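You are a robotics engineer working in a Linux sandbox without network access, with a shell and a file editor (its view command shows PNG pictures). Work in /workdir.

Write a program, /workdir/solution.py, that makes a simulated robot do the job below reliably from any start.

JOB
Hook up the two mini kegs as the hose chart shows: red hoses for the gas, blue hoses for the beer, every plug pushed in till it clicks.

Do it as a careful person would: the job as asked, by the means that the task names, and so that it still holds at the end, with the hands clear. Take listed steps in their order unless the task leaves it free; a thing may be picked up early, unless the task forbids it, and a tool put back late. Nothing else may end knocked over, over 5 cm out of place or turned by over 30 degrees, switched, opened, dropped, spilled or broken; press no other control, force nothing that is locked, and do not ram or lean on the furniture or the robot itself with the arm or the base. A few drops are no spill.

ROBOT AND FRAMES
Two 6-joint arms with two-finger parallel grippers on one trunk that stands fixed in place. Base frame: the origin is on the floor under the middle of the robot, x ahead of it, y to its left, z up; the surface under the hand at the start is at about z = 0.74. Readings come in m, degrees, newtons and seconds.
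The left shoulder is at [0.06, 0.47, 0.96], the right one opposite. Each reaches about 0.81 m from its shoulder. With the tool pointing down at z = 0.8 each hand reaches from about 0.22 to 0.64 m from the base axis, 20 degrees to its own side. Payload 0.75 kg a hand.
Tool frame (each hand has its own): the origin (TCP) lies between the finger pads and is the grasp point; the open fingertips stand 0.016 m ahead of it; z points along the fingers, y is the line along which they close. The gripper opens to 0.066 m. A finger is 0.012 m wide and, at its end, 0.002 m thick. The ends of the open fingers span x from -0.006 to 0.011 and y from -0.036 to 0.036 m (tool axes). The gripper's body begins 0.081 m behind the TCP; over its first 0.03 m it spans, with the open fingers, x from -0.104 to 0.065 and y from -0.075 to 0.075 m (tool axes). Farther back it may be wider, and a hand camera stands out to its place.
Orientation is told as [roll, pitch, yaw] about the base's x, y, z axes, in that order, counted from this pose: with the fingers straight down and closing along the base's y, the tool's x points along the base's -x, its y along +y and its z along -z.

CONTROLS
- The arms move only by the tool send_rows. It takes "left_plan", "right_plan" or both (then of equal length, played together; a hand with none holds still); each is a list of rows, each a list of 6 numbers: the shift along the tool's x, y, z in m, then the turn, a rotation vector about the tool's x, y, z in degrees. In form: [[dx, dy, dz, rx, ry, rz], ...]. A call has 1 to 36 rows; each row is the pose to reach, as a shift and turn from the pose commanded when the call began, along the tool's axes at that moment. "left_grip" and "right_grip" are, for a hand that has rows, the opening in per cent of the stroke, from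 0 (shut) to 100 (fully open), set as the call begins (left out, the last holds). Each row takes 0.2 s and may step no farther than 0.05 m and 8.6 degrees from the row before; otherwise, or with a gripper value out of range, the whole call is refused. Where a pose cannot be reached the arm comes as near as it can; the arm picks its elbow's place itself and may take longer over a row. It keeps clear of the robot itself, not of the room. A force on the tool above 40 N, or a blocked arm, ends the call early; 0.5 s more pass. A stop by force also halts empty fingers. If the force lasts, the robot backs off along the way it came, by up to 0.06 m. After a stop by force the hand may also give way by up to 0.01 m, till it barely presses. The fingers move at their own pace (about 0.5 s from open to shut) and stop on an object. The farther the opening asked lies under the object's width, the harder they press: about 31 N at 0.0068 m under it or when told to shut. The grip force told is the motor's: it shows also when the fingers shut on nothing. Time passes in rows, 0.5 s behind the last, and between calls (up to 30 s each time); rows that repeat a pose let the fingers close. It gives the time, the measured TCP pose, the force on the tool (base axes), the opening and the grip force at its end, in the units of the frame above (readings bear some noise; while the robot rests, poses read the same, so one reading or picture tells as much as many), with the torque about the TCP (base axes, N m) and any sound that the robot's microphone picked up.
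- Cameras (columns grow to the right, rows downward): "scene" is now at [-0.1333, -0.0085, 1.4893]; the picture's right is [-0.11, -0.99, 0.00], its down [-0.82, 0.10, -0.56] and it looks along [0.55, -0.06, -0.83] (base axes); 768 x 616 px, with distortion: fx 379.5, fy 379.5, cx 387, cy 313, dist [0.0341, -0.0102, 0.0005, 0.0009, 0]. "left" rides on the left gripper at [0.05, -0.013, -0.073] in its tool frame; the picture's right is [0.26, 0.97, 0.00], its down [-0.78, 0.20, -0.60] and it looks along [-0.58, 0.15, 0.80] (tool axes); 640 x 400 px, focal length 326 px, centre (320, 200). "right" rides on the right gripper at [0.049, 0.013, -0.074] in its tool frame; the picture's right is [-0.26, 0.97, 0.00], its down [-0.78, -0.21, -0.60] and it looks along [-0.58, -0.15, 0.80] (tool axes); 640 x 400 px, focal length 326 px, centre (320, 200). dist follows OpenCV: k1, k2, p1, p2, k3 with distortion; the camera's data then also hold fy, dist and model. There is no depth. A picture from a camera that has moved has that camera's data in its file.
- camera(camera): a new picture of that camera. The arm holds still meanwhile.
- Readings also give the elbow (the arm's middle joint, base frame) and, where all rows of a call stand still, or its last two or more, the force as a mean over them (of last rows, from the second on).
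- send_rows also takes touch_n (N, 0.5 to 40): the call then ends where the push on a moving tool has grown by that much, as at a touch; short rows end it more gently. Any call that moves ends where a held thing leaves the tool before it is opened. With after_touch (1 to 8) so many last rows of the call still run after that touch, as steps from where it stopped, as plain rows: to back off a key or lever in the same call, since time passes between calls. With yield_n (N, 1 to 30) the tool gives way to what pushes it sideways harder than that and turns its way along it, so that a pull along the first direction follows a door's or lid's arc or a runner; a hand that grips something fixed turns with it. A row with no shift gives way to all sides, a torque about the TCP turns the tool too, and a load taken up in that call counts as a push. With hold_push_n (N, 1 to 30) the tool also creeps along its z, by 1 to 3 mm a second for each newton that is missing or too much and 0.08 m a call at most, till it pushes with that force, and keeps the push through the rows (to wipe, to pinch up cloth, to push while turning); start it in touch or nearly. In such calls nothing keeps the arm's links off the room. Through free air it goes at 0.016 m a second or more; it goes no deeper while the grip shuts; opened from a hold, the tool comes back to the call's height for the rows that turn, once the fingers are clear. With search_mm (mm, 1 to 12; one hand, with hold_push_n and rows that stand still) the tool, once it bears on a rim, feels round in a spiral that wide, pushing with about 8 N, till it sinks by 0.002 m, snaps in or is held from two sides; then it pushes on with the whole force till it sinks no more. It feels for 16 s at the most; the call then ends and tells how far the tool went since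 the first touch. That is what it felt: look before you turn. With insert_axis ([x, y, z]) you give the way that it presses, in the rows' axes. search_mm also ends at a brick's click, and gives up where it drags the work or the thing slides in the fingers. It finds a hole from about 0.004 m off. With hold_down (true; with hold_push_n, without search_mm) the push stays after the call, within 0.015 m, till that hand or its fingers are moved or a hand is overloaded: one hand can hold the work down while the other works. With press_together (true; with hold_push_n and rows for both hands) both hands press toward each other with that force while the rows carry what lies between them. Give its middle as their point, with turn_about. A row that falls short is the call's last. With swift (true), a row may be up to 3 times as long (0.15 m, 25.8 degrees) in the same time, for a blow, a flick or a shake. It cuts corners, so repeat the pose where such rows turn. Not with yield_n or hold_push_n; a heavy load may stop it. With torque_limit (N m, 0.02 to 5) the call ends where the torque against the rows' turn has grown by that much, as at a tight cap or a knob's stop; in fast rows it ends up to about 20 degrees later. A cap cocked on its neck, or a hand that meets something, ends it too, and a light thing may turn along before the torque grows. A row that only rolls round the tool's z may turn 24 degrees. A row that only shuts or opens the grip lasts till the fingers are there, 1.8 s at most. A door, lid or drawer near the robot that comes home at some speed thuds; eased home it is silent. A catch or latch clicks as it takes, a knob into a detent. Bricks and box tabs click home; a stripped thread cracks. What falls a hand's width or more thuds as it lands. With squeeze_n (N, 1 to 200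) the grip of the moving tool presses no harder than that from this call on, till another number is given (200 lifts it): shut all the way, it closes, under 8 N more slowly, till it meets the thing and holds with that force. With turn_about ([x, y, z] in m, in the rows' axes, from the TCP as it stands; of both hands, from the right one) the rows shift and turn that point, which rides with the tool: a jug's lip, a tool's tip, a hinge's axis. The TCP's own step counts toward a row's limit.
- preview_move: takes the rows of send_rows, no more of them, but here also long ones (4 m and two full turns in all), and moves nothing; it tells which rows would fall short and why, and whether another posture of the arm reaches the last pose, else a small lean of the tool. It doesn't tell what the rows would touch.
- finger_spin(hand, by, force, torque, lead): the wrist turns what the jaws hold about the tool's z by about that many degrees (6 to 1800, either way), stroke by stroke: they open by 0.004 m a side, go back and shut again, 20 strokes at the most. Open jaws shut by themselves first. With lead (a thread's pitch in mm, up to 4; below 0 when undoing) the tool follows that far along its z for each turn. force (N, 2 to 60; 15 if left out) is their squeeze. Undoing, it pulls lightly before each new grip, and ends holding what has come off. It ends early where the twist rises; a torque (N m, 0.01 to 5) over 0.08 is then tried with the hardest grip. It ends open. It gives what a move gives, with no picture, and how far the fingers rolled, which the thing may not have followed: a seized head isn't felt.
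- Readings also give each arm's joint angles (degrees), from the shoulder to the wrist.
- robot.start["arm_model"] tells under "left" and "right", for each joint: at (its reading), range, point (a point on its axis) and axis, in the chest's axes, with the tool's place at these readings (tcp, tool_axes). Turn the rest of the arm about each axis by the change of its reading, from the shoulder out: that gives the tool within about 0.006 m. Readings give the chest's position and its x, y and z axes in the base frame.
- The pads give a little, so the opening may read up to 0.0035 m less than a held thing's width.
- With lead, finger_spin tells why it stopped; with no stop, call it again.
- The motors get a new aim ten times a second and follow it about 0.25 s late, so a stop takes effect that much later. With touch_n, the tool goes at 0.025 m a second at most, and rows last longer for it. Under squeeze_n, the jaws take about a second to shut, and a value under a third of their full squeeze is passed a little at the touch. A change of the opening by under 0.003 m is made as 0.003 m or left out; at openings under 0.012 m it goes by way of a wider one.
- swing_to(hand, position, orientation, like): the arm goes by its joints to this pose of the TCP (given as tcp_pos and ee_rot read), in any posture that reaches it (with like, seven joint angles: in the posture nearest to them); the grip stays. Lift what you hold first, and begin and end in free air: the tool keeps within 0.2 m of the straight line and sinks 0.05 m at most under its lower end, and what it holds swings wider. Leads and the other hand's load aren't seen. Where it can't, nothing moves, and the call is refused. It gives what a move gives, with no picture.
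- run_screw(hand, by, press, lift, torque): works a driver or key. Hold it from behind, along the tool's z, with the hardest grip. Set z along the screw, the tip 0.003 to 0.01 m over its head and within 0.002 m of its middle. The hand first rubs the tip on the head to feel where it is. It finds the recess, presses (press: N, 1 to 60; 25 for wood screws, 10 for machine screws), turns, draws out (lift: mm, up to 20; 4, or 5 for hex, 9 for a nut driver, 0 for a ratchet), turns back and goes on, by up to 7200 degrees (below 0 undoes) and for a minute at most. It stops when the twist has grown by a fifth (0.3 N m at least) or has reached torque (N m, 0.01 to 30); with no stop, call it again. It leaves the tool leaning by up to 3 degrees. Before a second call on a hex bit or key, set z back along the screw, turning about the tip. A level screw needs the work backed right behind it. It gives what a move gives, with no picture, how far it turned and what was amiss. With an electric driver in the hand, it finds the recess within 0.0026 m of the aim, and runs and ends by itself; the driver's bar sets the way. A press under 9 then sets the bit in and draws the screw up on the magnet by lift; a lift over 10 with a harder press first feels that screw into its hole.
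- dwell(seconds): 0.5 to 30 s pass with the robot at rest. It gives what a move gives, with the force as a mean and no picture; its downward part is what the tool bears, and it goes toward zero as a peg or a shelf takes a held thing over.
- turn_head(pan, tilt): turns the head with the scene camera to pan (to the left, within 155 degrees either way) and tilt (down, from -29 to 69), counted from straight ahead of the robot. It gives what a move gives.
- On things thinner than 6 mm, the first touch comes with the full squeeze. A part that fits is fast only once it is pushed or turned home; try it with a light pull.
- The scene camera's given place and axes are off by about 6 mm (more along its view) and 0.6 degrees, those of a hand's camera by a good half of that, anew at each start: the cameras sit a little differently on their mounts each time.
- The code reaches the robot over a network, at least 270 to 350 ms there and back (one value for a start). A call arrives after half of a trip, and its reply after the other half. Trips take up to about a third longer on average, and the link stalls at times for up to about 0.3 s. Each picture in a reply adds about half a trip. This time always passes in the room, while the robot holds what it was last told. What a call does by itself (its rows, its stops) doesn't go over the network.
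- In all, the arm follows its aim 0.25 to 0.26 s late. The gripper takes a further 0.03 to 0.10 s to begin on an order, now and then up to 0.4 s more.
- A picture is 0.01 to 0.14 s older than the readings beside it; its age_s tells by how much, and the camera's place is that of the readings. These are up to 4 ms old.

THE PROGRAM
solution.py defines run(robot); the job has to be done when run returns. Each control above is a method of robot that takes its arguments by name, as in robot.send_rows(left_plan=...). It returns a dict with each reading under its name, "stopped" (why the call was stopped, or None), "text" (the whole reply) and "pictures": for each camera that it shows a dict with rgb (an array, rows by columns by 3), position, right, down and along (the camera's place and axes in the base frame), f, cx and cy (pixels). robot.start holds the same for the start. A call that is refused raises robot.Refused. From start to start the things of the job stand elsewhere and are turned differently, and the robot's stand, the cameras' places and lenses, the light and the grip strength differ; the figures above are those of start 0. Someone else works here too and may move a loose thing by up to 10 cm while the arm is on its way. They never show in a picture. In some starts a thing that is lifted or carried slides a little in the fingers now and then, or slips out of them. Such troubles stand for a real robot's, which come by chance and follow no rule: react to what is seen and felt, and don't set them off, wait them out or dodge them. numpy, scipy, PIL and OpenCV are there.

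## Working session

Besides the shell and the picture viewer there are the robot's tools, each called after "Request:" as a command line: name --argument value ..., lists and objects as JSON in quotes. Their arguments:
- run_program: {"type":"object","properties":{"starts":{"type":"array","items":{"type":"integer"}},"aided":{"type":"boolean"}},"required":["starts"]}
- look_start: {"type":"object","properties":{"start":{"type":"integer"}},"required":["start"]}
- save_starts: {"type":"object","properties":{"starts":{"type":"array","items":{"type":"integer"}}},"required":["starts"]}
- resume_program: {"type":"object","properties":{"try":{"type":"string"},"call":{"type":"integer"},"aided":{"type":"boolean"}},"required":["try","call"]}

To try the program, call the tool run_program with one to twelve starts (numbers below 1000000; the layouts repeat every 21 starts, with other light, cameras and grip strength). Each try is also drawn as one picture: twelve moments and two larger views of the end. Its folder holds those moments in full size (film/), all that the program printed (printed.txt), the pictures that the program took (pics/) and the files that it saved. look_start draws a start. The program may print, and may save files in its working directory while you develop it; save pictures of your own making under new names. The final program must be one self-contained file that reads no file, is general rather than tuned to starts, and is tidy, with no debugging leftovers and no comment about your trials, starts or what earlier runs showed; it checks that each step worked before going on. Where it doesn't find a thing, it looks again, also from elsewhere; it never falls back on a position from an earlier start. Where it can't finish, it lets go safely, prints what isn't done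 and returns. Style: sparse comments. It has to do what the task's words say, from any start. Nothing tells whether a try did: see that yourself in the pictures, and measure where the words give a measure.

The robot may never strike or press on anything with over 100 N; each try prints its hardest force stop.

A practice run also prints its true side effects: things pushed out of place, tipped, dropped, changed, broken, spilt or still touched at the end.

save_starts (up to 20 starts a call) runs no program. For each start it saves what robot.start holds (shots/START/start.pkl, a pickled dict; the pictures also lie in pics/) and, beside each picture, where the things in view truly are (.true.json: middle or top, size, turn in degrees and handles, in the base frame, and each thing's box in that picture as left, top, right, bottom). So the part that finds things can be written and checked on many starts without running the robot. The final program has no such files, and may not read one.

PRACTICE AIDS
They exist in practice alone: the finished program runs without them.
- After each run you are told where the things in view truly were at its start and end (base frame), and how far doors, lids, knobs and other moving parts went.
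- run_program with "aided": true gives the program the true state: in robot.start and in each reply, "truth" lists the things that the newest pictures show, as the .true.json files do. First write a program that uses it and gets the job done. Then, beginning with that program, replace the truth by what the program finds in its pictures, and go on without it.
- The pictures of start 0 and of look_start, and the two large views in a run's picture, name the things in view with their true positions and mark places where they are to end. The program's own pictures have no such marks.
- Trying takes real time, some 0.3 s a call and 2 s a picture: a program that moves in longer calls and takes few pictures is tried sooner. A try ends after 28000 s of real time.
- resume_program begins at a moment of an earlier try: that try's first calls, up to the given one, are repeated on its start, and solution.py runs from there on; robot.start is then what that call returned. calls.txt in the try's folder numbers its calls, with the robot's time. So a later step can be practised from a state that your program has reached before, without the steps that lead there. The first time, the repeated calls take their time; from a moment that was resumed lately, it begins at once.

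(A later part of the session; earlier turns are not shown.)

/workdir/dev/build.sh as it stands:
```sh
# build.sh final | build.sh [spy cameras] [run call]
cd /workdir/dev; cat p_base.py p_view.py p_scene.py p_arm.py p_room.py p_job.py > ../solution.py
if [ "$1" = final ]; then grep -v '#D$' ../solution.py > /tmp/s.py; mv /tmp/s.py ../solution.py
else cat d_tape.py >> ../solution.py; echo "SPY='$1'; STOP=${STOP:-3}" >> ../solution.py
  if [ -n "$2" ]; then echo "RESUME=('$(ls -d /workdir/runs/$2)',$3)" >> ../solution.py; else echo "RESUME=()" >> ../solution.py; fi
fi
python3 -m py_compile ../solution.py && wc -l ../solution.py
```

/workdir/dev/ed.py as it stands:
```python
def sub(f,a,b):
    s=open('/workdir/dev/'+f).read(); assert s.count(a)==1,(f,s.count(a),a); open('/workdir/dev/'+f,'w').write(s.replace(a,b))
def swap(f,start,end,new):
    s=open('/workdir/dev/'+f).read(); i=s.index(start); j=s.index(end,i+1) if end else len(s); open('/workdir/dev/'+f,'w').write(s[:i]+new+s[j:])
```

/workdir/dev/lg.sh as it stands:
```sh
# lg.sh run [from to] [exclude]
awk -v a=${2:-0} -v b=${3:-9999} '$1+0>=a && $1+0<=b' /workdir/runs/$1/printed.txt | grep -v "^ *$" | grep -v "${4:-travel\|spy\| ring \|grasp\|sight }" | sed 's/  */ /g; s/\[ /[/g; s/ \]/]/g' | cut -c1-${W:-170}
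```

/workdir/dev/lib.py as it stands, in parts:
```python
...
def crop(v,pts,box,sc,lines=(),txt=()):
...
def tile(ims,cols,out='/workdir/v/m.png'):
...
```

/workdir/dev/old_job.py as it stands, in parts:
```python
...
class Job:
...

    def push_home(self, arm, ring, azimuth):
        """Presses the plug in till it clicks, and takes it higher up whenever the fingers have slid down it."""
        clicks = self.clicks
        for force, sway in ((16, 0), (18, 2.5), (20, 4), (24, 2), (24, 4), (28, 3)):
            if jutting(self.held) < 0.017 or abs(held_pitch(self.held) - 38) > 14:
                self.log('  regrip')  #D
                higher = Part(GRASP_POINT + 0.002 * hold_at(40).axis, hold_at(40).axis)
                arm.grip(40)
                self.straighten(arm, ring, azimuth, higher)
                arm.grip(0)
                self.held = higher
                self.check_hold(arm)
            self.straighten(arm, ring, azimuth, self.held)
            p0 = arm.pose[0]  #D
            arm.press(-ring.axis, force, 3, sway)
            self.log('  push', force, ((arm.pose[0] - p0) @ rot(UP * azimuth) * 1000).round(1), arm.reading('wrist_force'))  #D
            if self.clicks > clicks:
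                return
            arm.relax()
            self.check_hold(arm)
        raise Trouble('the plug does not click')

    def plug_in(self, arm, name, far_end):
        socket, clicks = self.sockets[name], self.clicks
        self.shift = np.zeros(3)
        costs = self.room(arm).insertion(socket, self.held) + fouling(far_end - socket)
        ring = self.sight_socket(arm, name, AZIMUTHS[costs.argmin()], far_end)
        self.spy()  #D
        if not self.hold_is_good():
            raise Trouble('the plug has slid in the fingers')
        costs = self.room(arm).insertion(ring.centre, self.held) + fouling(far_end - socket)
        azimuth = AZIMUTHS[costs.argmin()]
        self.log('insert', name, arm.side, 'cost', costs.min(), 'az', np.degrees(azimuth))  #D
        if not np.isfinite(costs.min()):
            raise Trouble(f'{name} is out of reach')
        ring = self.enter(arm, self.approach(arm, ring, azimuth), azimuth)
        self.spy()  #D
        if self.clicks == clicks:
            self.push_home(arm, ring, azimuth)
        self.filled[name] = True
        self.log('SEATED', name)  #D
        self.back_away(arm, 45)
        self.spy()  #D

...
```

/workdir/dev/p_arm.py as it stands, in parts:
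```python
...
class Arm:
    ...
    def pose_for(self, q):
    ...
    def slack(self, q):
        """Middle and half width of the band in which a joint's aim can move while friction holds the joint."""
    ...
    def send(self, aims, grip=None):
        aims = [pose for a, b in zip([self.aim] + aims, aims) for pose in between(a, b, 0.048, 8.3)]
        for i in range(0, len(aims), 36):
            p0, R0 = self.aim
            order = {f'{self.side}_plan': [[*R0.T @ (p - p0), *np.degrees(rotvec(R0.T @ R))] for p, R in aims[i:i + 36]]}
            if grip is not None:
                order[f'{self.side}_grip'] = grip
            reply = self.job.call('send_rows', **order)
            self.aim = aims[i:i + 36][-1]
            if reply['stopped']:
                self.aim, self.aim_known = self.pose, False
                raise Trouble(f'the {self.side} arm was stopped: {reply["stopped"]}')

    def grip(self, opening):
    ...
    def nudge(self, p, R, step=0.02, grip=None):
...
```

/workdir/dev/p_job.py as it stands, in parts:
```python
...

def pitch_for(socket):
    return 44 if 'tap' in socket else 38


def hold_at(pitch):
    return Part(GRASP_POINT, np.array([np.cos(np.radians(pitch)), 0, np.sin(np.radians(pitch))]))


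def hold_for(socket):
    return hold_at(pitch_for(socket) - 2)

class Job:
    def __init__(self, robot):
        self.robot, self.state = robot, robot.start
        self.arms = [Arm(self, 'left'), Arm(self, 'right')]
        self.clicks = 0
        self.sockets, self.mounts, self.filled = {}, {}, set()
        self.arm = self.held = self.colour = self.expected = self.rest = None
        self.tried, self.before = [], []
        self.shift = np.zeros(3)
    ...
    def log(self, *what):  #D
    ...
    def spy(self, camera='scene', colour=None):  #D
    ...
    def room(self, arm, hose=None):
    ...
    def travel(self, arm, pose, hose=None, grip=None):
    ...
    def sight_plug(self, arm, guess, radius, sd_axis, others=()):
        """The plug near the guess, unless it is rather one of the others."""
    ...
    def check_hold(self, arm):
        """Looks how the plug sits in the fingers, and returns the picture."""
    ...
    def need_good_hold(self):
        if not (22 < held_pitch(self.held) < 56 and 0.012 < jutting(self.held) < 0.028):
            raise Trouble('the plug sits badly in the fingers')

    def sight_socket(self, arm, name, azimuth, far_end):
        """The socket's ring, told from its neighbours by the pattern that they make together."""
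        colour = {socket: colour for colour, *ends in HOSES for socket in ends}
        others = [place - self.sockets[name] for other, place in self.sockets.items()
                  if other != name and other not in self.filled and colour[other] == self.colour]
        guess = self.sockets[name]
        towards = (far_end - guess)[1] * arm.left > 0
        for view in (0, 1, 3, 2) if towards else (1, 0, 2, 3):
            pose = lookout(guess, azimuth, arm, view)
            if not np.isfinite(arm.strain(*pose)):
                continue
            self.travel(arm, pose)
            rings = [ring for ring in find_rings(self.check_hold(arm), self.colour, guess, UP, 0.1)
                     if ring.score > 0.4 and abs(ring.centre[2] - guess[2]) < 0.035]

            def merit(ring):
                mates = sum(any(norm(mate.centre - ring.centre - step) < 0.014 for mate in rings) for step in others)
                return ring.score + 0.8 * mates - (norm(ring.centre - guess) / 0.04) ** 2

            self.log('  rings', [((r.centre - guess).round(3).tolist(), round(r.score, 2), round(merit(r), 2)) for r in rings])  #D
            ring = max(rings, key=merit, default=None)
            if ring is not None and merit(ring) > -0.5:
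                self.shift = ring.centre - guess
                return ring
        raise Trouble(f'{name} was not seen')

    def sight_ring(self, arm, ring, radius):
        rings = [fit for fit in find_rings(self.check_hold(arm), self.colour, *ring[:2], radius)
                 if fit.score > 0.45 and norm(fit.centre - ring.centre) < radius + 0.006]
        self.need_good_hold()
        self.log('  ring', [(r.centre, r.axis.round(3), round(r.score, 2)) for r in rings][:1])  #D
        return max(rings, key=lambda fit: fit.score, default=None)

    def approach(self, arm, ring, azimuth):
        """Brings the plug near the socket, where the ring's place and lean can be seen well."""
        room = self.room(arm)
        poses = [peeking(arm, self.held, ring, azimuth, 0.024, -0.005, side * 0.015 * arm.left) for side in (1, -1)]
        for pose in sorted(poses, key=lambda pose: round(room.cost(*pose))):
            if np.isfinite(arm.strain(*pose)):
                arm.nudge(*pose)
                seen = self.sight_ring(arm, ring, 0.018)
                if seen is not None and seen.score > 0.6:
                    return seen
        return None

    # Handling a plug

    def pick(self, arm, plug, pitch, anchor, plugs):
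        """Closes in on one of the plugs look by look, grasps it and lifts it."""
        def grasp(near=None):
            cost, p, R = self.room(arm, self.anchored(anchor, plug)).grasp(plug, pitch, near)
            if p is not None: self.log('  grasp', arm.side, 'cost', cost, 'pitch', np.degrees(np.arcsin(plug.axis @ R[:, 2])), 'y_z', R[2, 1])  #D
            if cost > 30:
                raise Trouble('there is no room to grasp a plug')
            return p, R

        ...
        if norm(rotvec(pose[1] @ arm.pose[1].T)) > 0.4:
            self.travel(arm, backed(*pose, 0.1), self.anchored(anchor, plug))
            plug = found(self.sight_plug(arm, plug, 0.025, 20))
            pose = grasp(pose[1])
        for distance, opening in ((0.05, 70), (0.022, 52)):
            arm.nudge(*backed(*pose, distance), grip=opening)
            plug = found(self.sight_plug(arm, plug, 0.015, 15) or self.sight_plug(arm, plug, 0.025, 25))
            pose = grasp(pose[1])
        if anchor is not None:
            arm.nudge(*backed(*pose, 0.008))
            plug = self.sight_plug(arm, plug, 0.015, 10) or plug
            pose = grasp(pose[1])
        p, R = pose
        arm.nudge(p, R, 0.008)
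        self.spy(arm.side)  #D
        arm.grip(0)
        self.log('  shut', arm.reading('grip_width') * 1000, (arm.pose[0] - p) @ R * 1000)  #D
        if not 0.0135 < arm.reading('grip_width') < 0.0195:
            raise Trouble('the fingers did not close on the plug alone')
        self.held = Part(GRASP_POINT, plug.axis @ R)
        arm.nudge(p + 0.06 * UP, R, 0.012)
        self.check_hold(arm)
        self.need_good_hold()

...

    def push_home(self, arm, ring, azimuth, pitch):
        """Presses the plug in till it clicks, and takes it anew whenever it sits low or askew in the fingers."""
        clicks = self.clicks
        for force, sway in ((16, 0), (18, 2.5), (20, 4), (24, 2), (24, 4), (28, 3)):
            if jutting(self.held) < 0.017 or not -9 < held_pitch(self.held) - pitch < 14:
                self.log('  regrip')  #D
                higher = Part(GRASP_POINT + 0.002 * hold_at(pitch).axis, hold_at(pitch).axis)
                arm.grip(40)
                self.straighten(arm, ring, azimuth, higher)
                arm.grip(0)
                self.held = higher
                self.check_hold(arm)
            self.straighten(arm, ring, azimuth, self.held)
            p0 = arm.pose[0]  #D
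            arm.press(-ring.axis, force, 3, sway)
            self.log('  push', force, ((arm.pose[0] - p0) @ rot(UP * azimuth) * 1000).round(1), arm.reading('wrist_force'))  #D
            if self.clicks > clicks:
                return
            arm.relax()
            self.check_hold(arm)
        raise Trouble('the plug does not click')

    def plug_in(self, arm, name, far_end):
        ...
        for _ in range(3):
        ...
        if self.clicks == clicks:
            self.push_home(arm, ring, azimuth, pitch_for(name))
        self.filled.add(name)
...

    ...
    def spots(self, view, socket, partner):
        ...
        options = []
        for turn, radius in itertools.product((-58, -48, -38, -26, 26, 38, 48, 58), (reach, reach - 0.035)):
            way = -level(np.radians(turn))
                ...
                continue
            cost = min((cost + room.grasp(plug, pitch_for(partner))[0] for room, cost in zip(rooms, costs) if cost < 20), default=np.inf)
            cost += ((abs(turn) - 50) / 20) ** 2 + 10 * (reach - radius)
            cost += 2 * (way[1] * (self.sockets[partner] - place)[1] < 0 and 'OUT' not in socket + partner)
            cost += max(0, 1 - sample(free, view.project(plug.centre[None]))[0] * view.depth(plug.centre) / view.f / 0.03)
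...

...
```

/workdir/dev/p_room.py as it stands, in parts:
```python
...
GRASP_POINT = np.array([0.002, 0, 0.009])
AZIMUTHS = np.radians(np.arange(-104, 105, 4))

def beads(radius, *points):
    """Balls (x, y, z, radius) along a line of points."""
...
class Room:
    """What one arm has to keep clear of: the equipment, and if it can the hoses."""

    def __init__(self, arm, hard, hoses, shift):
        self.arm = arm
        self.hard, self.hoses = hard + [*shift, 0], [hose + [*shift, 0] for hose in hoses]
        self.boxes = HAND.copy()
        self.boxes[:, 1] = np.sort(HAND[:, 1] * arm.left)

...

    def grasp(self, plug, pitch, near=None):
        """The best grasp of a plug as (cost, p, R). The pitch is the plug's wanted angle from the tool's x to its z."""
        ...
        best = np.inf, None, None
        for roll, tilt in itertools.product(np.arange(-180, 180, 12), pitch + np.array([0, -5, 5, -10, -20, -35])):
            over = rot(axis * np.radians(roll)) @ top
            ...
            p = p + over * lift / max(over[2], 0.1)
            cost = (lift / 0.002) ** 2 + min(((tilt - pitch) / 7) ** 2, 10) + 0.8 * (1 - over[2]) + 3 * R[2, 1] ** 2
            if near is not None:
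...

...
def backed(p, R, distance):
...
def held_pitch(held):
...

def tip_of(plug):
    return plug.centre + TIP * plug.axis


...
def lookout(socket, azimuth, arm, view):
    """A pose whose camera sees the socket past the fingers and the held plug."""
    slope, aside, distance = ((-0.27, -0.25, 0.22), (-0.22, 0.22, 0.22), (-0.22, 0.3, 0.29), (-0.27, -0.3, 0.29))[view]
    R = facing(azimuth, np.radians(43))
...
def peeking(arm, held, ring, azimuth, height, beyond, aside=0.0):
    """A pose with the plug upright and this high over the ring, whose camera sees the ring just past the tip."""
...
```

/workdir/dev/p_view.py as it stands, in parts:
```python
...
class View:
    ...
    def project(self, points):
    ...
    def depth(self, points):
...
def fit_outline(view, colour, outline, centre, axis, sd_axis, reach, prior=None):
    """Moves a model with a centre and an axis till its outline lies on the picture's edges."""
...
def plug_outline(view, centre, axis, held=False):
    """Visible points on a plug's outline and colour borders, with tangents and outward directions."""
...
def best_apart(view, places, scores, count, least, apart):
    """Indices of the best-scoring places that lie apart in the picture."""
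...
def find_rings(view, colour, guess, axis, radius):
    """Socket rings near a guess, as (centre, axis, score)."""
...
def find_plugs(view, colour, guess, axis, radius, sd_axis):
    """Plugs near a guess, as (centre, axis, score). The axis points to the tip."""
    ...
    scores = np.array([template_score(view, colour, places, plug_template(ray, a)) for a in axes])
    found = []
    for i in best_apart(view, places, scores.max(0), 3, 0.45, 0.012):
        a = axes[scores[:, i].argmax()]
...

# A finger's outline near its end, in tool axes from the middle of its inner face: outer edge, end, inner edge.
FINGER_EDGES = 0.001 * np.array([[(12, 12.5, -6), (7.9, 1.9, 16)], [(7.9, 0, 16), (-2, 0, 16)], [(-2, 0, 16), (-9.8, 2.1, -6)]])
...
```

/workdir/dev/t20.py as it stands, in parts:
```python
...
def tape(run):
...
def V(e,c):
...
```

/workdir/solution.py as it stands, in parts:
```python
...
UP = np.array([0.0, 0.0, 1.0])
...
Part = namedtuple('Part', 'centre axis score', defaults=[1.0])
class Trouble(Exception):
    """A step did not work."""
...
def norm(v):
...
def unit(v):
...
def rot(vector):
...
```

```bash
cd /workdir/dev; cat > hs.py <<'E'
import sys,re,glob
for d in sys.argv[1:]:
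  for f in sorted(glob.glob(f'/workdir/runs/{d}*/printed.txt')):
    print('==',f.split('/')[-2]); out=None
    for l in open(f):
        w=l.split()
        if len(w)<3: continue
        if w[2] in('FIRST','SECOND'):
            if out: print(out)
            out=f'{w[0]} {w[2][0]} '+re.search(r'(FIRST|SECOND) (.*) cost',l)[2]+':'; k=0
        if w[2]=='grasp': g=f' plan {float(w[7]):.0f} roll {float(w[9]):.1f} cost {float(w[5]):.0f}'
        if w[2]=='shut': out+=g+' w'+w[3]+' '+str([round(float(x)) for x in re.search(r'\[(.*)\]',l)[1].split()])
        if w[2]=='held':
            k+=1
            c=re.search(r'\[(.*?)\] pitch (\S+)',l); last=f' ({float(c[1].split()[0]):.0f},{float(c[1].split()[2]):.0f}|{float(c[2]):.0f})'
            if k<=3: out+=last
        if w[2]=='try': out+=' t'
        if w[2]=='push': out+=' p'
        if w[2]=='regrip': out+=' R'
        if w[2]=='SEATED': out+=' OK'
        if w[2]=='TROUBLE': out+=' !'+' '.join(w[3:])[:28]
    print(out)
E
python3 hs.py 028; cd ..; tail -12 runs/028_start2/printed.txt | head -3 | cut -c1-100; grep -B12 Overflow runs/028_start2/printed.txt | cut -c1-130
```

```text
== 028_start1
11 F tap PALE right: plan 39 roll 0.0 cost 1 w16.4 [-1, -1, 0] (2,9|38) (3,9|38) (3,9|38) t t p OK
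59 S pale keg BEER right: !a plug is not where it was
70 S pale keg BEER right: !a plug is not where it was
81 S pale keg BEER right: !a plug is not where it was
92 S pale keg BEER right: !a plug is not where it was
103 S pale keg BEER right: !a plug is not where it was
114 S pale keg BEER right: !a plug is not where it was
== 028_start14
11 F tap PALE right: plan 44 roll 0.0 cost 0 w16.3 [-1, -1, -1] (2,10|43) (3,9|43) (3,9|42) t p OK
50 S pale keg BEER right: plan 33 roll -0.0 cost 1 w17.5 [2, 1, 0] (12,13|28) !the plug sits badly in the f
74 S pale keg BEER right: plan 33 roll 0.0 cost 1 w17.5 [0, 0, 0] (2,10|34) (2,10|32) (2,10|32) t p OK
112 F tap STOUT right: plan 34 roll -0.2 cost 14 w16.9 [0, -1, 1] (0,10|33) (0,12|17) !the plug sits badly in the f
140 F tap STOUT right: plan 39 roll -0.2 cost 1 w16.5 [1, -3, -1] (1,12|41) (2,13|40) (2,13|39) t p OK
179 S stout keg BEER right: plan 38 roll 0.0 cost 1 w17.5 [1, 2, 0] (2,9|39) (2,9|38) (2,9|38) t p p OK
221 F pale keg GAS right: plan 33 roll 0.0 cost 1 w16.5 [-3, -1, 2] (4,7|33) (4,8|31) (4,7|32) t p OK
260 S splitter PALE left: plan 38 roll -0.2 cost 1 w16.5 [-1, 1, 0] (-2,8|31) (-1,8|29) (-2,8|30) !the plug does not go into sp
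305 S splitter PALE left: plan 38 roll -0.2 cost 1 w0.0 [9, -7, -33] !the fingers did not close on
323 S splitter PALE left: plan 33 roll -0.2 cost 4 w0.0 [19, -11, -29] !the fingers did not close on
341 S splitter PALE left: plan 38 roll -0.2 cost 1 w0.0 [10, -8, -34] !the fingers did not close on
== 028_start2
11 F tap PALE right: plan 44 roll -0.0 cost 0 w16.4 [-1, -1, 0] (4,10|42) (5,10|36) (5,10|36) t p OK
50 S pale keg BEER right: plan 38 roll 0.0 cost 1 w16.6 [3, 4, 1] (0,10|36) (0,9|35) (1,10|36) t p OK
89 F stout keg BEER right: plan 3 roll -0.2 cost 21 w17.3 [0, -1, -1] (0,10|2) !the plug sits badly in the f
109 F tap STOUT right: plan 44 roll 0.0 cost 0 w16.4 [0, -1, 0] (2,10|42) (3,10|42) (3,10|42)
== 028_start3
11 F tap PALE right: plan 44 roll 0.0 cost 0 w16.4 [-1, -2, 1] (2,9|42) (4,9|38) (3,8|38) t p OK
50 S pale keg BEER right: plan 38 roll 0.0 cost 1 w16.4 [0, 4, -2] (2,15|28) (3,14|26) (2,15|29) !the plug does not go into pa
95 S pale keg BEER right: plan 33 roll 0.0 cost 1 w17.5 [-2, -1, 2] (5,7|30) (5,7|30) (5,6|30) t R p p OK
139 F tap STOUT right: plan 44 roll -0.2 cost 6 w17.2 [0, 0, 0] (1,11|42) (2,12|41) (2,12|41) t p OK
178 S stout keg BEER right: plan 38 roll 0.0 cost 1 w16.8 [1, 2, 0] (2,10|38) (2,10|38) (2,10|38) t p p OK
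220 F splitter PALE left: plan 38 roll 0.0 cost 0 w16.4 [-1, 0, 1] (3,9|31) (4,10|30) (4,10|30) t p p OK
263 S pale keg GAS left: plan 28 roll -0.0 cost 4 w16.4 [1, 1, 3] (1,6|26) (2,6|25) (2,6|25) t R p p OK
309 F splitter STOUT left: plan 38 roll 0.0 cost 0 w0.0 [6, 1, -33] !the fingers did not close on
323 F splitter STOUT left: plan 38 roll -0.0 cost 0 w0.0 [6, 0, -36] !the fingers did not close on
337 F stout keg GAS right: plan 38 roll 0.0 cost 0 w0.0 [5, -3, -37] !the fingers did not close on
351 F splitter STOUT left: plan 38 roll 0.0 cost 0 w0.0 [6, 3, -33] !the fingers did not close on
365 F splitter STOUT left: plan 38 roll 0.0 cost 0 w0.0 [7, -1, -34] !the fingers did not close on



    ~~~~~~~~~~~~~~^^^^^^
  File "solution.py", line 1274, in first_end
    self.plug_in(arm, name, spot.centre)
    ~~~~~~~~~~~~^^^^^^^^^^^^^^^^^^^^^^^^
  File "solution.py", line 1211, in plug_in
    ring = self.approach(arm, ring, azimuth)
  File "solution.py", line 1046, in approach
    for pose in sorted(poses, key=lambda pose: round(room.cost(*pose))):
                ~~~~~~^^^^^^^^^^^^^^^^^^^^^^^^^^^^^^^^^^^^^^^^^^^^^^^^^
  File "solution.py", line 1046, in <lambda>
    for pose in sorted(poses, key=lambda pose: round(room.cost(*pose))):
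                                               ~~~~~^^^^^^^^^^^^^^^^^^
OverflowError: cannot convert float infinity to integer
```

```bash
cd /workdir; W=200 sh dev/lg.sh 028_start2 124 140 "zzz"; python3 dev/show.py 028_start2 3 0.8 126-134;  W=170 sh dev/lg.sh 028_start14 50 64 "travel\|spy"
```

```text
124 230 spy scene [([0.409, -0.289, 0.759], 44), ([0.401, -0.397, 1.056], 47), ([0.607, -0.001, 0.933], 2), ([0.598, -0.305, 0.9], 0)]
124 230 travel right [0.5533 -0.4874 0.9882] cost 0.109 gap 0.084
126 236 held [3.2 1.1 10.3] pitch 42.4 side 0.6 0.741 0.016 [([0.551, -0.48, 0.968], 2)]
126 236 rings [([0.008, 0.032, -0.004], 0.73, 0.06)]
127 236 spy scene [([0.401, -0.314, 0.762], 34), ([0.551, -0.48, 0.968], 2), ([0.607, -0.001, 0.933], 2), ([0.598, -0.305, 0.9], 0)]
127 236 insert tap STOUT right cost 1.075 az 80.0
129 240 held [3.1 1.5 9.8] pitch 42.1 side 0.6 0.743 0.016 [([0.564, -0.412, 0.923], 5)]
129 240 ring []
131 242 held [3.5 1.7 9.9] pitch 42.3 side 0.6 0.746 0.016 [([0.612, -0.421, 0.924], 5)]
131 242 ring []
131 242 NOT ENTERED
131 242 travel right [0.5802 -0.4976 0.9882] cost 0.42 gap 0.045
133 245 held [3.4 1.7 9.4] pitch 42.6 side 0.4 0.702 0.016 [([0.578, -0.491, 0.968], 2)]
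133 245 rings [([-0.005, 0.01, 0.009], 0.68, 0.54)]
134 245 spy scene [([0.359, -0.297, 0.758], 48), ([0.578, -0.491, 0.968], 2), ([0.607, -0.001, 0.933], 2), ([0.598, -0.305, 0.9], 0)]
134 245 insert tap STOUT right cost 3.042 az 96.0
 50 92 free end [([0.416, -0.344], 1.3, 6.5), ([0.324, -0.256], 1.2, 2.0)] [0.3371 -0.1939 0.756]
 50 92 SECOND pale keg BEER right cost 0.82 True [0.324 -0.256 0.75]
 50 92 grasp right cost 0.635 pitch 38.0 y_z 0.0
 52 98 sight [([0.327, -0.262, 0.756], [-0.16, 0.88, -0.45], 0.85)] [([0.306, -0.244, 0.751], 98), ([0.325, -0.247, 0.753], 67)]
 52 98 grasp right cost 0.989 pitch 38.0 y_z -0.0
 54 101 sight [([0.324, -0.261, 0.751], [-0.17, 0.92, -0.36], 0.78)] [([0.306, -0.244, 0.751], 98), ([0.325, -0.247, 0.753], 67)]
 54 101 grasp right cost 1.055 pitch 38.0 y_z 0.0
 56 104 sight [([0.322, -0.255, 0.756], [-0.18, 0.88, -0.43], 0.78)] [([0.306, -0.244, 0.751], 98), ([0.325, -0.247, 0.753], 67)]
 56 104 grasp right cost 1.05 pitch 38.0 y_z 0.0
 58 106 sight [([0.323, -0.251, 0.754], [-0.2, 0.9, -0.39], 0.81)] [([0.306, -0.244, 0.751], 98), ([0.324, -0.243, 0.752], 69)]
 58 106 grasp right cost 1.02 pitch 38.0 y_z 0.0
 60 108 sight [([0.324, -0.245, 0.754], [-0.29, 0.89, -0.35], 0.89)] [([0.307, -0.242, 0.749], 90), ([0.325, -0.239, 0.752], 73)]
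 60 108 grasp right cost 1.295 pitch 33.0 y_z -0.0
 62 112 shut 17.5 [2.1327 1.2377 0.0443]
 64 114 held [12.5 0.8 13.] pitch 28.5 side -3.1 0.701 0.018 [([0.321, -0.227, 0.811], 77)]
 64 114 TROUBLE the plug sits badly in the fingers
```

View /workdir/v/m.png

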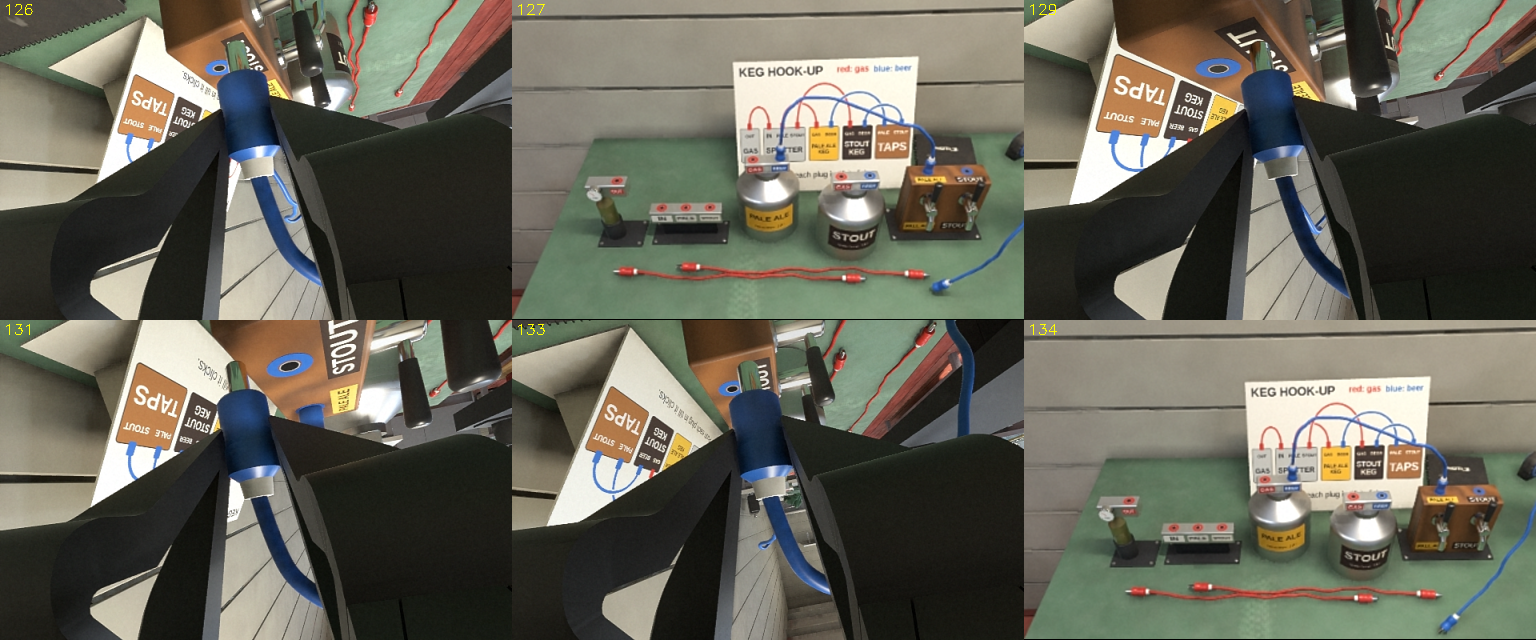

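```bash
cd /workdir/dev; cat > /tmp/e.py <<'E'
exec(open('/workdir/dev/ed.py').read())
f='p_job.py'
sub('p_arm.py',"""            if reply['stopped']:
                self.aim, self.aim_known = self.pose, False
                raise Trouble(f'the {self.side} arm was stopped: {reply["stopped"]}')
""","""            stop = reply['stopped'] or next((reply[key] for key in reply if 'out of reach' in key), None)
            if stop:
                self.aim, self.aim_known = self.pose_for(self.q + self.slack(self.q)[0]), False
                raise Trouble(f'the {self.side} arm was stopped: {stop}')
""")
sub('p_room.py',"""        self.hard, self.hoses = hard + [*shift, 0], [hose + [*shift, 0] for hose in hoses]
""","""        own = [beads(0.03, np.array([0.143, -0.56, z]), np.array([0.143, 0.56, z])) for z in (0.79, 0.842)]
        self.hard, self.hoses = np.vstack([hard + [*shift, 0], *own]), [hose + [*shift, 0] for hose in hoses]
""")
sub('p_room.py','"""What one arm has to keep clear of: the equipment, and if it can the hoses."""','''"""What one arm has to keep clear of: the equipment, the robot's own front, and if it can the hoses."""''')
sub('p_room.py',"((-0.27, -0.25, 0.22), (-0.22, 0.22, 0.22), (-0.22, 0.3, 0.29), (-0.27, -0.3, 0.29))[view]","((-0.27, -0.18, 0.22), (-0.24, 0.42, 0.22), (-0.24, 0.45, 0.28), (-0.27, -0.24, 0.28))[view]")
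sub('p_room.py',"""    def grasp(self, plug, pitch, near=None):""","""    def grasp(self, plug, pitch=PITCH, near=None):""")
sub('p_room.py',"pitch + np.array([0, -5, 5, -10, -20, -35])","pitch + np.array([0, -4, 4, -8, -20, -35])")
sub('p_room.py',"min(((tilt - pitch) / 7) ** 2, 10)","min(((tilt - pitch) / 5) ** 2, 12)")
sub('p_room.py',"AZIMUTHS = np","PITCH = 43\nHOLD = Part(GRASP_POINT, np.array([np.cos(np.radians(PITCH)), 0, np.sin(np.radians(PITCH))]))\nAZIMUTHS = np")
swap(f,'def pitch_for','class Job','')
swap('p_view.py',"    found = []\n    for i in best_apart(view, places, scores.max(0)","# A finger's outline",'''    seeds = [(places[i], axes[scores[:, i].argmax()]) for i in best_apart(view, places, scores.max(0), 4, 0.25, 0.009)]
    tips = (0, -0.4, 0.4, -0.8, 0.8)[:1 + 2 * (sd_axis > 12) + 2 * (sd_axis > 24)]
    reach = max(3, int(0.0028 * view.f / view.depth(guess)))
    return [max((fit_outline(view, colour, plug_outline, place, rot(unit(np.cross(a, ray)) * t) @ a, sd_axis, reach)
                 for t in tips), key=lambda fit: fit.score) for place, a in seeds + [(guess, axis)]]


''')
swap(f,"""        for view in (0, 1, 3, 2) if towards""","    def sight_ring",'''        sightings = []
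        for view in (0, 1, 3, 2) if towards else (1, 0, 2, 3):
            pose = lookout(guess, azimuth, arm, view)
            if self.room(arm).cost(*pose) > 8:
                continue
            self.travel(arm, pose)
            rings = [ring for ring in find_rings(self.check_hold(arm), self.colour, guess, UP, 0.1)
                     if ring.score > 0.4 and abs(ring.centre[2] - guess[2]) < 0.035]
            for ring in rings:
                mates = sum(any(norm(mate.centre - ring.centre - step) < 0.014 for mate in rings) for step in others)
                sightings.append((2 * ring.score + 0.8 * mates - (norm(ring.centre - guess) / 0.04) ** 2, ring))
            self.log('  rings', [((r.centre - guess).round(3).tolist(), round(r.score, 2), round(m, 2)) for m, r in sightings])  #D
            merit, ring = max(sightings, key=first, default=(-1, None))
            if merit > 0.4 and ring.score > 0.8:
                break
        merit, ring = max(sightings, key=first, default=(-1, None))
        if merit < 0.3:
            raise Trouble(f'{name} was not seen')
        self.shift = ring.centre - guess
        return ring

''')
swap(f,"        room = self.room(arm)\n        poses = [peeking","    # Handling a plug",'''        room = self.room(arm)
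        view = hold_at(max(held_pitch(self.held), 39))._replace(centre=self.held.centre)
        poses = [peeking(arm, view, ring, azimuth, 0.024, -0.005, side * 0.017 * arm.left) for side in (1, -1)]
        for cost, pose in sorted(((np.round(room.cost(*pose)), pose) for pose in poses), key=first):
            if cost < 15:
                arm.nudge(*pose)
                seen = self.sight_ring(arm, ring, 0.022)
                if seen is not None and seen.score > 0.6:
                    return seen
        return None

''')
sub('p_room.py',"def tip_of(plug):","""def hold_at(pitch):
    return Part(GRASP_POINT, np.array([np.cos(np.radians(pitch)), 0, np.sin(np.radians(pitch))]))


def tip_of(plug):""")
sub('p_room.py',"HOLD = Part(GRASP_POINT, np.array([np.cos(np.radians(PITCH)), 0, np.sin(np.radians(PITCH))]))\n","")
sub(f,"def pick(self, arm, plug, pitch, anchor, plugs):","def pick(self, arm, plug, anchor, plugs):")
sub(f,".grasp(plug, pitch, near)",".grasp(plug, near=near)")
swap(f,"        if anchor is not None:\n            arm.nudge(*backed(*pose, 0.008))","        self.spy(arm.side)",'''        for distance in (0.008, 0, 0, 0):
            arm.nudge(*backed(*pose, distance), 0.008, grip=42)
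            plug = self.sight_plug(arm, plug, 0.012, 10) or plug
            pose = grasp(pose[1])
            if distance == 0 and norm(pose[0] - arm.pose[0]) < 0.003:
                break
        p, R = arm.pose
''')
sub(f,"        self.spy(arm.side)  #D\n        arm.grip(0)","        arm.grip(0)")
sub(f,"(arm.pose[0] - p) @ R * 1000)  #D","(p - pose[0]) @ R * 1000)  #D")
sub(f,"22 < held_pitch(self.held) < 56","25 < held_pitch(self.held) < 56")
sub(f,"def push_home(self, arm, ring, azimuth, pitch):","def push_home(self, arm, ring, azimuth):")
sub(f,"not -9 < held_pitch(self.held) - pitch < 14:","abs(held_pitch(self.held) - PITCH) > 10:")
sub(f,"higher = Part(GRASP_POINT + 0.002 * hold_at(pitch).axis, hold_at(pitch).axis)","higher = hold_at(PITCH)._replace(centre=GRASP_POINT + 0.002 * hold_at(PITCH).axis)")
sub(f,"self.push_home(arm, ring, azimuth, pitch_for(name))","self.push_home(arm, ring, azimuth)")
s=open('/workdir/dev/'+f).read()
import re
s=s.replace(', pitch_for(name)','').replace(', pitch_for(partner)','')
s=re.sub(r'hold_for\(\w+\)','hold_at(PITCH - 3)',s)
open('/workdir/dev/'+f,'w').write(s)
sub(f,"            cost += ((abs(turn) - 50) / 20) ** 2 + 10 * (reach - radius)\n","            cost += ((abs(turn) - 50) / 20) ** 2 + 10 * (reach - radius) + max(0, (0.34 - plug.centre[0]) / 0.04) ** 2\n")
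sub(f,"(-58, -48, -38, -26, 26, 38, 48, 58)","(-68, -58, -48, -38, -26, 26, 38, 48, 58, 68)")
E
python3 /tmp/e.py; cat > t22.py <<'E'
exec(open('lib.py').read())
from t20 import tape,V
T=tape('028_start1'); 
import time as tm
for n in (61,63,74):
    v=V(T[n],'right'); t=tm.time()
    print([(f.centre.round(3).tolist(),f.axis.round(2).tolist(),round(f.score,2)) for f in find_plugs(v,'blue',np.array([0.304,-0.232,0.755]),unit([-0.38,0.8,-0.46]),0.015,15)],tm.time()-t)
E
python3 t22.py; STOP=5 sh build.sh scene; grep -n "pitch_for\|hold_for" ../solution.py
```

```text
[([0.306, -0.237, 0.756], [-0.37, 0.8, -0.47], 0.88), ([0.3, -0.241, 0.739], [-0.24, 0.92, -0.31], 0.21), ([0.296, -0.236, 0.77], [-0.23, 0.57, -0.79], 0.21), ([0.302, -0.228, 0.746], [-0.47, 0.88, -0.04], 0.21), ([0.303, -0.232, 0.756], [-0.5, 0.87, -0.07], 0.2)] 0.12190794944763184
[([0.295, -0.225, 0.781], [-0.38, 0.75, -0.54], 0.36), ([0.3, -0.242, 0.764], [0.07, 0.73, -0.68], 0.04), ([0.3, -0.229, 0.766], [0.02, 0.98, -0.18], 0.05), ([0.294, -0.221, 0.758], [0.04, 1.0, -0.02], 0.01), ([0.304, -0.232, 0.755], [-0.48, 0.84, -0.28], 0.06)] 0.12182807922363281
[([0.294, -0.226, 0.781], [-0.38, 0.73, -0.57], 0.32), ([0.301, -0.247, 0.756], [0.14, 0.58, -0.8], 0.04), ([0.292, -0.22, 0.773], [-0.1, 0.51, -0.86], 0.09), ([0.305, -0.227, 0.767], [-0.24, 0.82, -0.52], 0.03), ([0.303, -0.233, 0.754], [-0.43, 0.8, -0.41], 0.06)] 0.12430930137634277
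1419 ../solution.py
```

```bash
cd /workdir/dev; cat >> t22.py <<'E'
ims=[]
for n,c,a in ((61,[0.306,-0.237,0.756],[-0.37,0.8,-0.47]),(63,[0.306,-0.237,0.756],[-0.37,0.8,-0.47]),(63,[0.295,-0.225,0.781],[-0.38,0.75,-0.54])):
    v=V(T[n],'right'); P=plug_outline(v,np.array(c),unit(a))[0]; u=v.project(np.array(c)).astype(int)
    print(v.pos,v.depth(np.array(c)))
    ims.append(crop(v,P,np.r_[u-70,u+70],3.5))
tile(ims,3)
for n in (60,62): print(T[n][2]['right_tcp_pos'],T[n][2]['right_ee_rot'],T[n][2]['right_joint angles'],T[n][2]['right_wrist_force'])
E
python3 t22.py | tail -5
```

```text
[ 0.2535 -0.1666  0.9364] 0.19880331932191644
[ 0.2982 -0.1869  0.8937] 0.14402882905582695
[ 0.2982 -0.1869  0.8937] 0.11571446268075698
[0.2766, -0.2056, 0.8601] [0.1, 3.7, -43.3] [48.5, 9.2, 0.0, 119.5, 4.8, 51.2, 88.7] [2.4, 1.1, 5.7]
[0.3039, -0.2295, 0.8158] [0.0, 5.7, -65.3] [41.4, 14.6, 0.0, 122.8, 8.3, 41.2, 100.4] [0.0, 0.0, 4.2]
```

View /workdir/v/m.png

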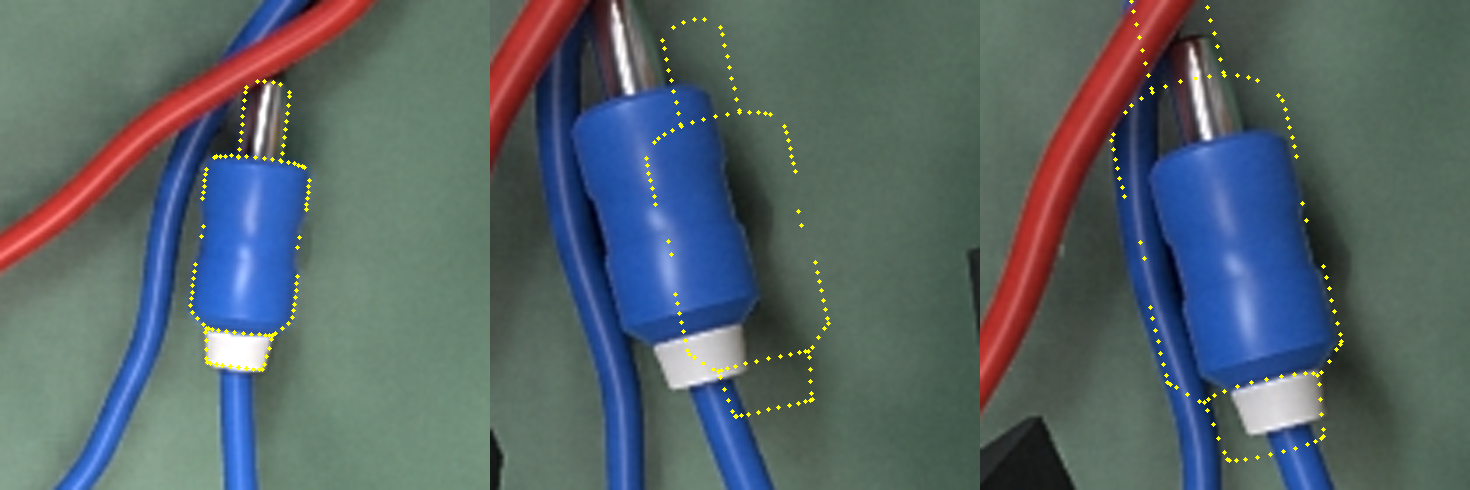

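```bash
cd /workdir/dev; cat > /tmp/e.py <<'E'
exec(open('/workdir/dev/ed.py').read())
swap('p_view.py',"    seeds = [(places[i]","# A finger's outline",'''    tips = (0, -0.4, 0.4, -0.8, 0.8)[:1 + 2 * (sd_axis > 12) + 2 * (sd_axis > 24)]
    reach = max(3, int(0.0028 * view.f / view.depth(guess)))

    def best_fit(starts):
        return max((fit_outline(view, colour, plug_outline, *start, sd_axis, reach) for start in starts),
                   key=lambda fit: fit.score)

    found = []
    for i in best_apart(view, places, scores.max(0), 3, 0.25, 0.012):
        a = axes[scores[:, i].argmax()]
        side = unit(np.cross(a, ray))
        fit = best_fit((places[i], rot(side * t) @ a) for t in tips)
        if fit.score < 0.7 and not found:
            # A hose that lies against a plug makes it look wider and nearer.
            place = view.pos + unit(places[i] - view.pos) * norm(guess - view.pos)
            fit = best_fit([fit[:2]] + [(place + s * side + t * a, rot(ray * turn) @ a) for turn in (-0.2, 0, 0.2)
                                        for s in (-0.006, -0.003, 0, 0.003, 0.006) for t in (-0.004, 0, 0.004)])
        found.append(fit)
    return found


''')
E
python3 /tmp/e.py; python3 t22.py | head -3;  STOP=5 sh build.sh scene
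```

```text
[([0.306, -0.237, 0.756], [-0.37, 0.8, -0.47], 0.88), ([0.3, -0.241, 0.739], [-0.24, 0.92, -0.31], 0.21), ([0.298, -0.224, 0.756], [-0.65, 0.74, -0.18], 0.13)] 0.0846705436706543
[([0.297, -0.236, 0.754], [-0.4, 0.83, -0.38], 0.68), ([0.3, -0.242, 0.764], [0.07, 0.73, -0.68], 0.04)] 0.42453861236572266
[([0.296, -0.236, 0.754], [-0.4, 0.83, -0.39], 0.68), ([0.301, -0.246, 0.759], [0.15, 0.57, -0.8], 0.05), ([0.294, -0.221, 0.756], [0.03, 0.99, -0.1], 0.01)] 0.44884586334228516
1433 ../solution.py
```

Request:
run_program --starts '[1,2,3,4]' --aided true

```text
start 1: the program ran to its end; ended at 332 s after 185 calls; force stops 0; side effects: none; picture: runs/030_start1/film.png
truly, at the start (base frame, m): red gas hose middle [0.42, 0.116, 0.745]; red plug middle [0.443, 0.356, 0.749], turned 167.0 degrees; red plug middle [0.392, -0.123, 0.749], turned -99.0 degrees; red gas hose middle [0.383, 0.006, 0.744]; red plug middle [0.339, 0.243, 0.749], turned -174.0 degrees; red plug middle [0.417, -0.233, 0.749], turned -178.0 degrees; red gas hose middle [0.272, -0.065, 0.746]; red plug middle [0.245, 0.172, 0.749], turned -169.0 degrees; red plug middle [0.23, -0.294, 0.749], turned -117.0 degrees; blue beer hose middle [0.333, -0.185, 0.744]; blue plug middle [0.316, 0.055, 0.749], turned -177.0 degrees; blue plug middle [0.317, -0.425, 0.749], turned 163.0 degrees; blue beer hose middle [0.285, -0.238, 0.745]; blue plug middle [0.296, 0.002, 0.749], turned -96.0 degrees; blue plug middle [0.28, -0.479, 0.749], turned 173.0 degrees; pale ale tap handle middle [0.478, -0.355, 0.895], turned to 0.0 degrees (shut 0.0, open 35.0)
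truly, at the end (base frame, m): red gas hose middle [0.42, 0.116, 0.745]; red plug middle [0.443, 0.356, 0.749], turned 167.0 degrees; red plug middle [0.392, -0.123, 0.749], turned -99.0 degrees; red gas hose middle [0.383, 0.006, 0.744]; red plug middle [0.339, 0.243, 0.749], turned -174.0 degrees; red plug middle [0.417, -0.233, 0.749], turned -178.0 degrees; red gas hose middle [0.272, -0.065, 0.746]; red plug middle [0.245, 0.172, 0.749], turned -169.0 degrees; red plug middle [0.23, -0.294, 0.749], turned -117.0 degrees; blue beer hose middle [0.559, -0.206, 0.904]; blue plug middle [0.548, -0.355, 0.9], turned -93.0 degrees; blue beer hose middle [0.285, -0.238, 0.745]; blue plug middle [0.296, 0.002, 0.749], turned -96.0 degrees; blue plug middle [0.28, -0.479, 0.749], turned 173.0 degrees; stout tap handle middle [0.478, -0.435, 0.895], turned to 0.0 degrees (shut 0.0, open 35.0); pale ale tap handle middle [0.478, -0.355, 0.895], turned to 0.0 degrees (shut 0.0, open 35.0)
truly, parts that move: pale ale tap handle turns from 0 (shut) to 35 (open) degrees: 0 at the start, 0 to 0 on the way, 0 at the end; stout tap handle turns from 0 (shut) to 35 (open) degrees: 0 at the start, 0 to 0 on the way, 0 at the end

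start 2: the program ran to its end; ended at 1046 s after 567 calls; force stops 0; side effects: kl red hose2 is still touched; picture: runs/030_start2/film.png
truly, at the start (base frame, m): red gas hose middle [0.443, 0.089, 0.744]; red plug middle [0.455, 0.33, 0.749], turned 173.0 degrees; red plug middle [0.431, -0.151, 0.749], turned 175.0 degrees; red gas hose middle [0.46, 0.015, 0.746]; red plug middle [0.468, 0.255, 0.749], turned 149.0 degrees; red plug middle [0.442, -0.224, 0.749], turned 20.0 degrees; red gas hose middle [0.302, 0.073, 0.744]; red plug middle [0.316, 0.313, 0.749], turned 176.0 degrees; red plug middle [0.29, -0.168, 0.749], turned 176.0 degrees; blue beer hose middle [0.471, -0.113, 0.747]; blue plug middle [0.498, 0.125, 0.75], turned 166.0 degrees; blue plug middle [0.458, -0.353, 0.749], turned -10.0 degrees; blue beer hose middle [0.355, -0.18, 0.744]; blue plug middle [0.333, 0.06, 0.749], turned -175.0 degrees; blue plug middle [0.377, -0.42, 0.749], turned -175.0 degrees; pale ale tap handle middle [0.528, -0.305, 0.895], turned to 0.0 degrees (shut 0.0, open 35.0)
truly, at the end (base frame, m): red gas hose middle [0.569, 0.02, 0.986]; red plug middle [0.57, 0.153, 0.832], turned 5.0 degrees; red plug middle [0.547, -0.119, 0.933], turned 138.0 degrees; red gas hose middle [0.437, 0.27, 0.896]; red plug middle [0.569, 0.332, 0.911], turned -48.0 degrees; red plug middle [0.336, 0.141, 0.753], turned 120.0 degrees; red gas hose middle [0.602, 0.139, 1.001]; red plug middle [0.57, 0.205, 0.832], turned 0.0 degrees; red plug middle [0.605, 0.054, 0.933], turned 126.0 degrees; blue beer hose middle [0.536, -0.271, 1.016]; blue plug middle [0.598, -0.385, 0.9], turned 19.0 degrees; blue plug middle [0.55, -0.175, 0.933], turned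 -74.0 degrees; blue beer hose middle [0.604, -0.151, 1.012]; blue plug middle [0.607, -0.002, 0.933], turned -156.0 degrees; blue plug middle [0.598, -0.305, 0.9], turned -92.0 degrees; pale ale keg middle [0.606, 0.026, 0.831], turned -88.0 degrees
truly, parts that move: pale ale tap handle turns from 0 (shut) to 35 (open) degrees: 0 at the start, 0 to 0 on the way, 0 at the end; stout tap handle turns from 0 (shut) to 35 (open) degrees: 0 at the start, 0 to 0 on the way, 0 at the end

start 3: the program ran to its end; ended at 776 s after 415 calls; force stops 1, the hardest at 40 N; side effects: kl red hose1 b is still touched; picture: runs/030_start3/film.png
truly, at the start (base frame, m): red gas hose middle [0.372, 0.123, 0.744]; red plug middle [0.346, 0.362, 0.749], turned -176.0 degrees; red plug middle [0.366, -0.116, 0.749], turned 164.0 degrees; red gas hose middle [0.292, 0.025, 0.744]; red plug middle [0.276, 0.265, 0.749], turned -177.0 degrees; red plug middle [0.309, -0.216, 0.749], turned -177.0 degrees; red gas hose middle [0.24, -0.052, 0.744]; red plug middle [0.244, 0.188, 0.749], turned 178.0 degrees; red plug middle [0.236, -0.294, 0.749], turned 178.0 degrees; blue beer hose middle [0.427, -0.111, 0.744]; blue plug middle [0.437, 0.13, 0.749], turned 170.0 degrees; blue plug middle [0.412, -0.351, 0.749], turned 172.0 degrees; blue beer hose middle [0.35, -0.234, 0.744]; blue plug middle [0.373, 0.006, 0.749], turned 170.0 degrees; blue plug middle [0.328, -0.474, 0.749], turned 171.0 degrees; pale ale tap handle middle [0.478, -0.355, 0.895], turned to 0.0 degrees (shut 0.0, open 35.0)
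truly, at the end (base frame, m): red gas hose middle [0.541, 0.03, 1.014]; red plug middle [0.52, 0.103, 0.832], turned -2.0 degrees; red plug middle [0.51, -0.066, 0.977], turned 72.0 degrees; red gas hose middle [0.546, 0.11, 0.999]; red plug middle [0.52, 0.155, 0.832], turned 79.0 degrees; red plug middle [0.546, 0.005, 0.933], turned -166.0 degrees; red gas hose middle [0.24, -0.047, 0.744]; red plug middle [0.245, 0.193, 0.749], turned 169.0 degrees; red plug middle [0.237, -0.288, 0.749], turned 175.0 degrees; blue beer hose middle [0.553, -0.328, 1.035]; blue plug middle [0.573, -0.216, 0.933], turned 82.0 degrees; blue plug middle [0.548, -0.435, 0.9], turned -98.0 degrees; blue beer hose middle [0.567, -0.197, 1.016]; blue plug middle [0.551, -0.051, 0.933], turned 57.0 degrees; blue plug middle [0.548, -0.354, 0.902], turned -96.0 degrees; pale ale keg middle [0.549, -0.023, 0.831], turned -86.0 degrees
truly, parts that move: pale ale tap handle turns from 0 (shut) to 35 (open) degrees: 0 at the start, 0 to 0 on the way, 0 at the end; stout tap handle turns from 0 (shut) to 35 (open) degrees: 0 at the start, 0 to 0 on the way, 0 at the end

start 4: the program ran to its end; ended at 686 s after 359 calls; force stops 1, the hardest at 40 N; side effects: kl red hose3 b is still touched; picture: runs/030_start4/film.png
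truly, at the start (base frame, m): red gas hose middle [0.467, 0.032, 0.746]; red plug middle [0.499, 0.27, 0.749], turned 24.0 degrees; red plug middle [0.398, -0.195, 0.759], turned 138.0 degrees; red gas hose middle [0.394, 0.013, 0.744]; red plug middle [0.411, 0.252, 0.749], turned 164.0 degrees; red plug middle [0.406, -0.228, 0.749], turned 113.0 degrees; red gas hose middle [0.286, 0.125, 0.744]; red plug middle [0.298, 0.366, 0.749], turned 176.0 degrees; red plug middle [0.275, -0.116, 0.749], turned 176.0 degrees; blue beer hose middle [0.447, -0.134, 0.745]; blue plug middle [0.362, 0.089, 0.749], turned -60.0 degrees; blue plug middle [0.467, -0.37, 0.749], turned 172.0 degrees; blue beer hose middle [0.341, -0.064, 0.744]; blue plug middle [0.336, 0.177, 0.749], turned -180.0 degrees; blue plug middle [0.348, -0.305, 0.749], turned -174.0 degrees; pale ale tap handle middle [0.528, -0.305, 0.895], turned to 0.0 degrees (shut 0.0, open 35.0)
truly, at the end (base frame, m): red gas hose middle [0.475, -0.026, 0.747]; red plug middle [0.503, 0.214, 0.749], turned 172.0 degrees; red plug middle [0.477, -0.267, 0.749], turned 5.0 degrees; red gas hose middle [0.398, 0.012, 0.744]; red plug middle [0.411, 0.252, 0.749], turned 165.0 degrees; red plug middle [0.41, -0.229, 0.749], turned 176.0 degrees; red gas hose middle [0.554, 0.056, 0.88]; red plug middle [0.57, 0.205, 0.832], turned 0.0 degrees; red plug middle [0.418, 0.006, 0.807], turned -138.0 degrees; blue beer hose middle [0.571, -0.305, 1.032]; blue plug middle [0.569, -0.179, 0.933], turned -16.0 degrees; blue plug middle [0.597, -0.385, 0.9], turned -142.0 degrees; blue beer hose middle [0.612, -0.148, 1.019]; blue plug middle [0.616, 0.0, 0.933], turned 34.0 degrees; blue plug middle [0.598, -0.304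, 0.902], turned -88.0 degrees; pale ale keg middle [0.619, 0.028, 0.831], turned -95.0 degrees
truly, parts that move: pale ale tap handle turns from 0 (shut) to 35 (open) degrees: 0 at the start, 0 to 0 on the way, 0 at the end; stout tap handle turns from 0 (shut) to 35 (open) degrees: 0 at the start, 0 to 0 on the way, 0 at the end
```

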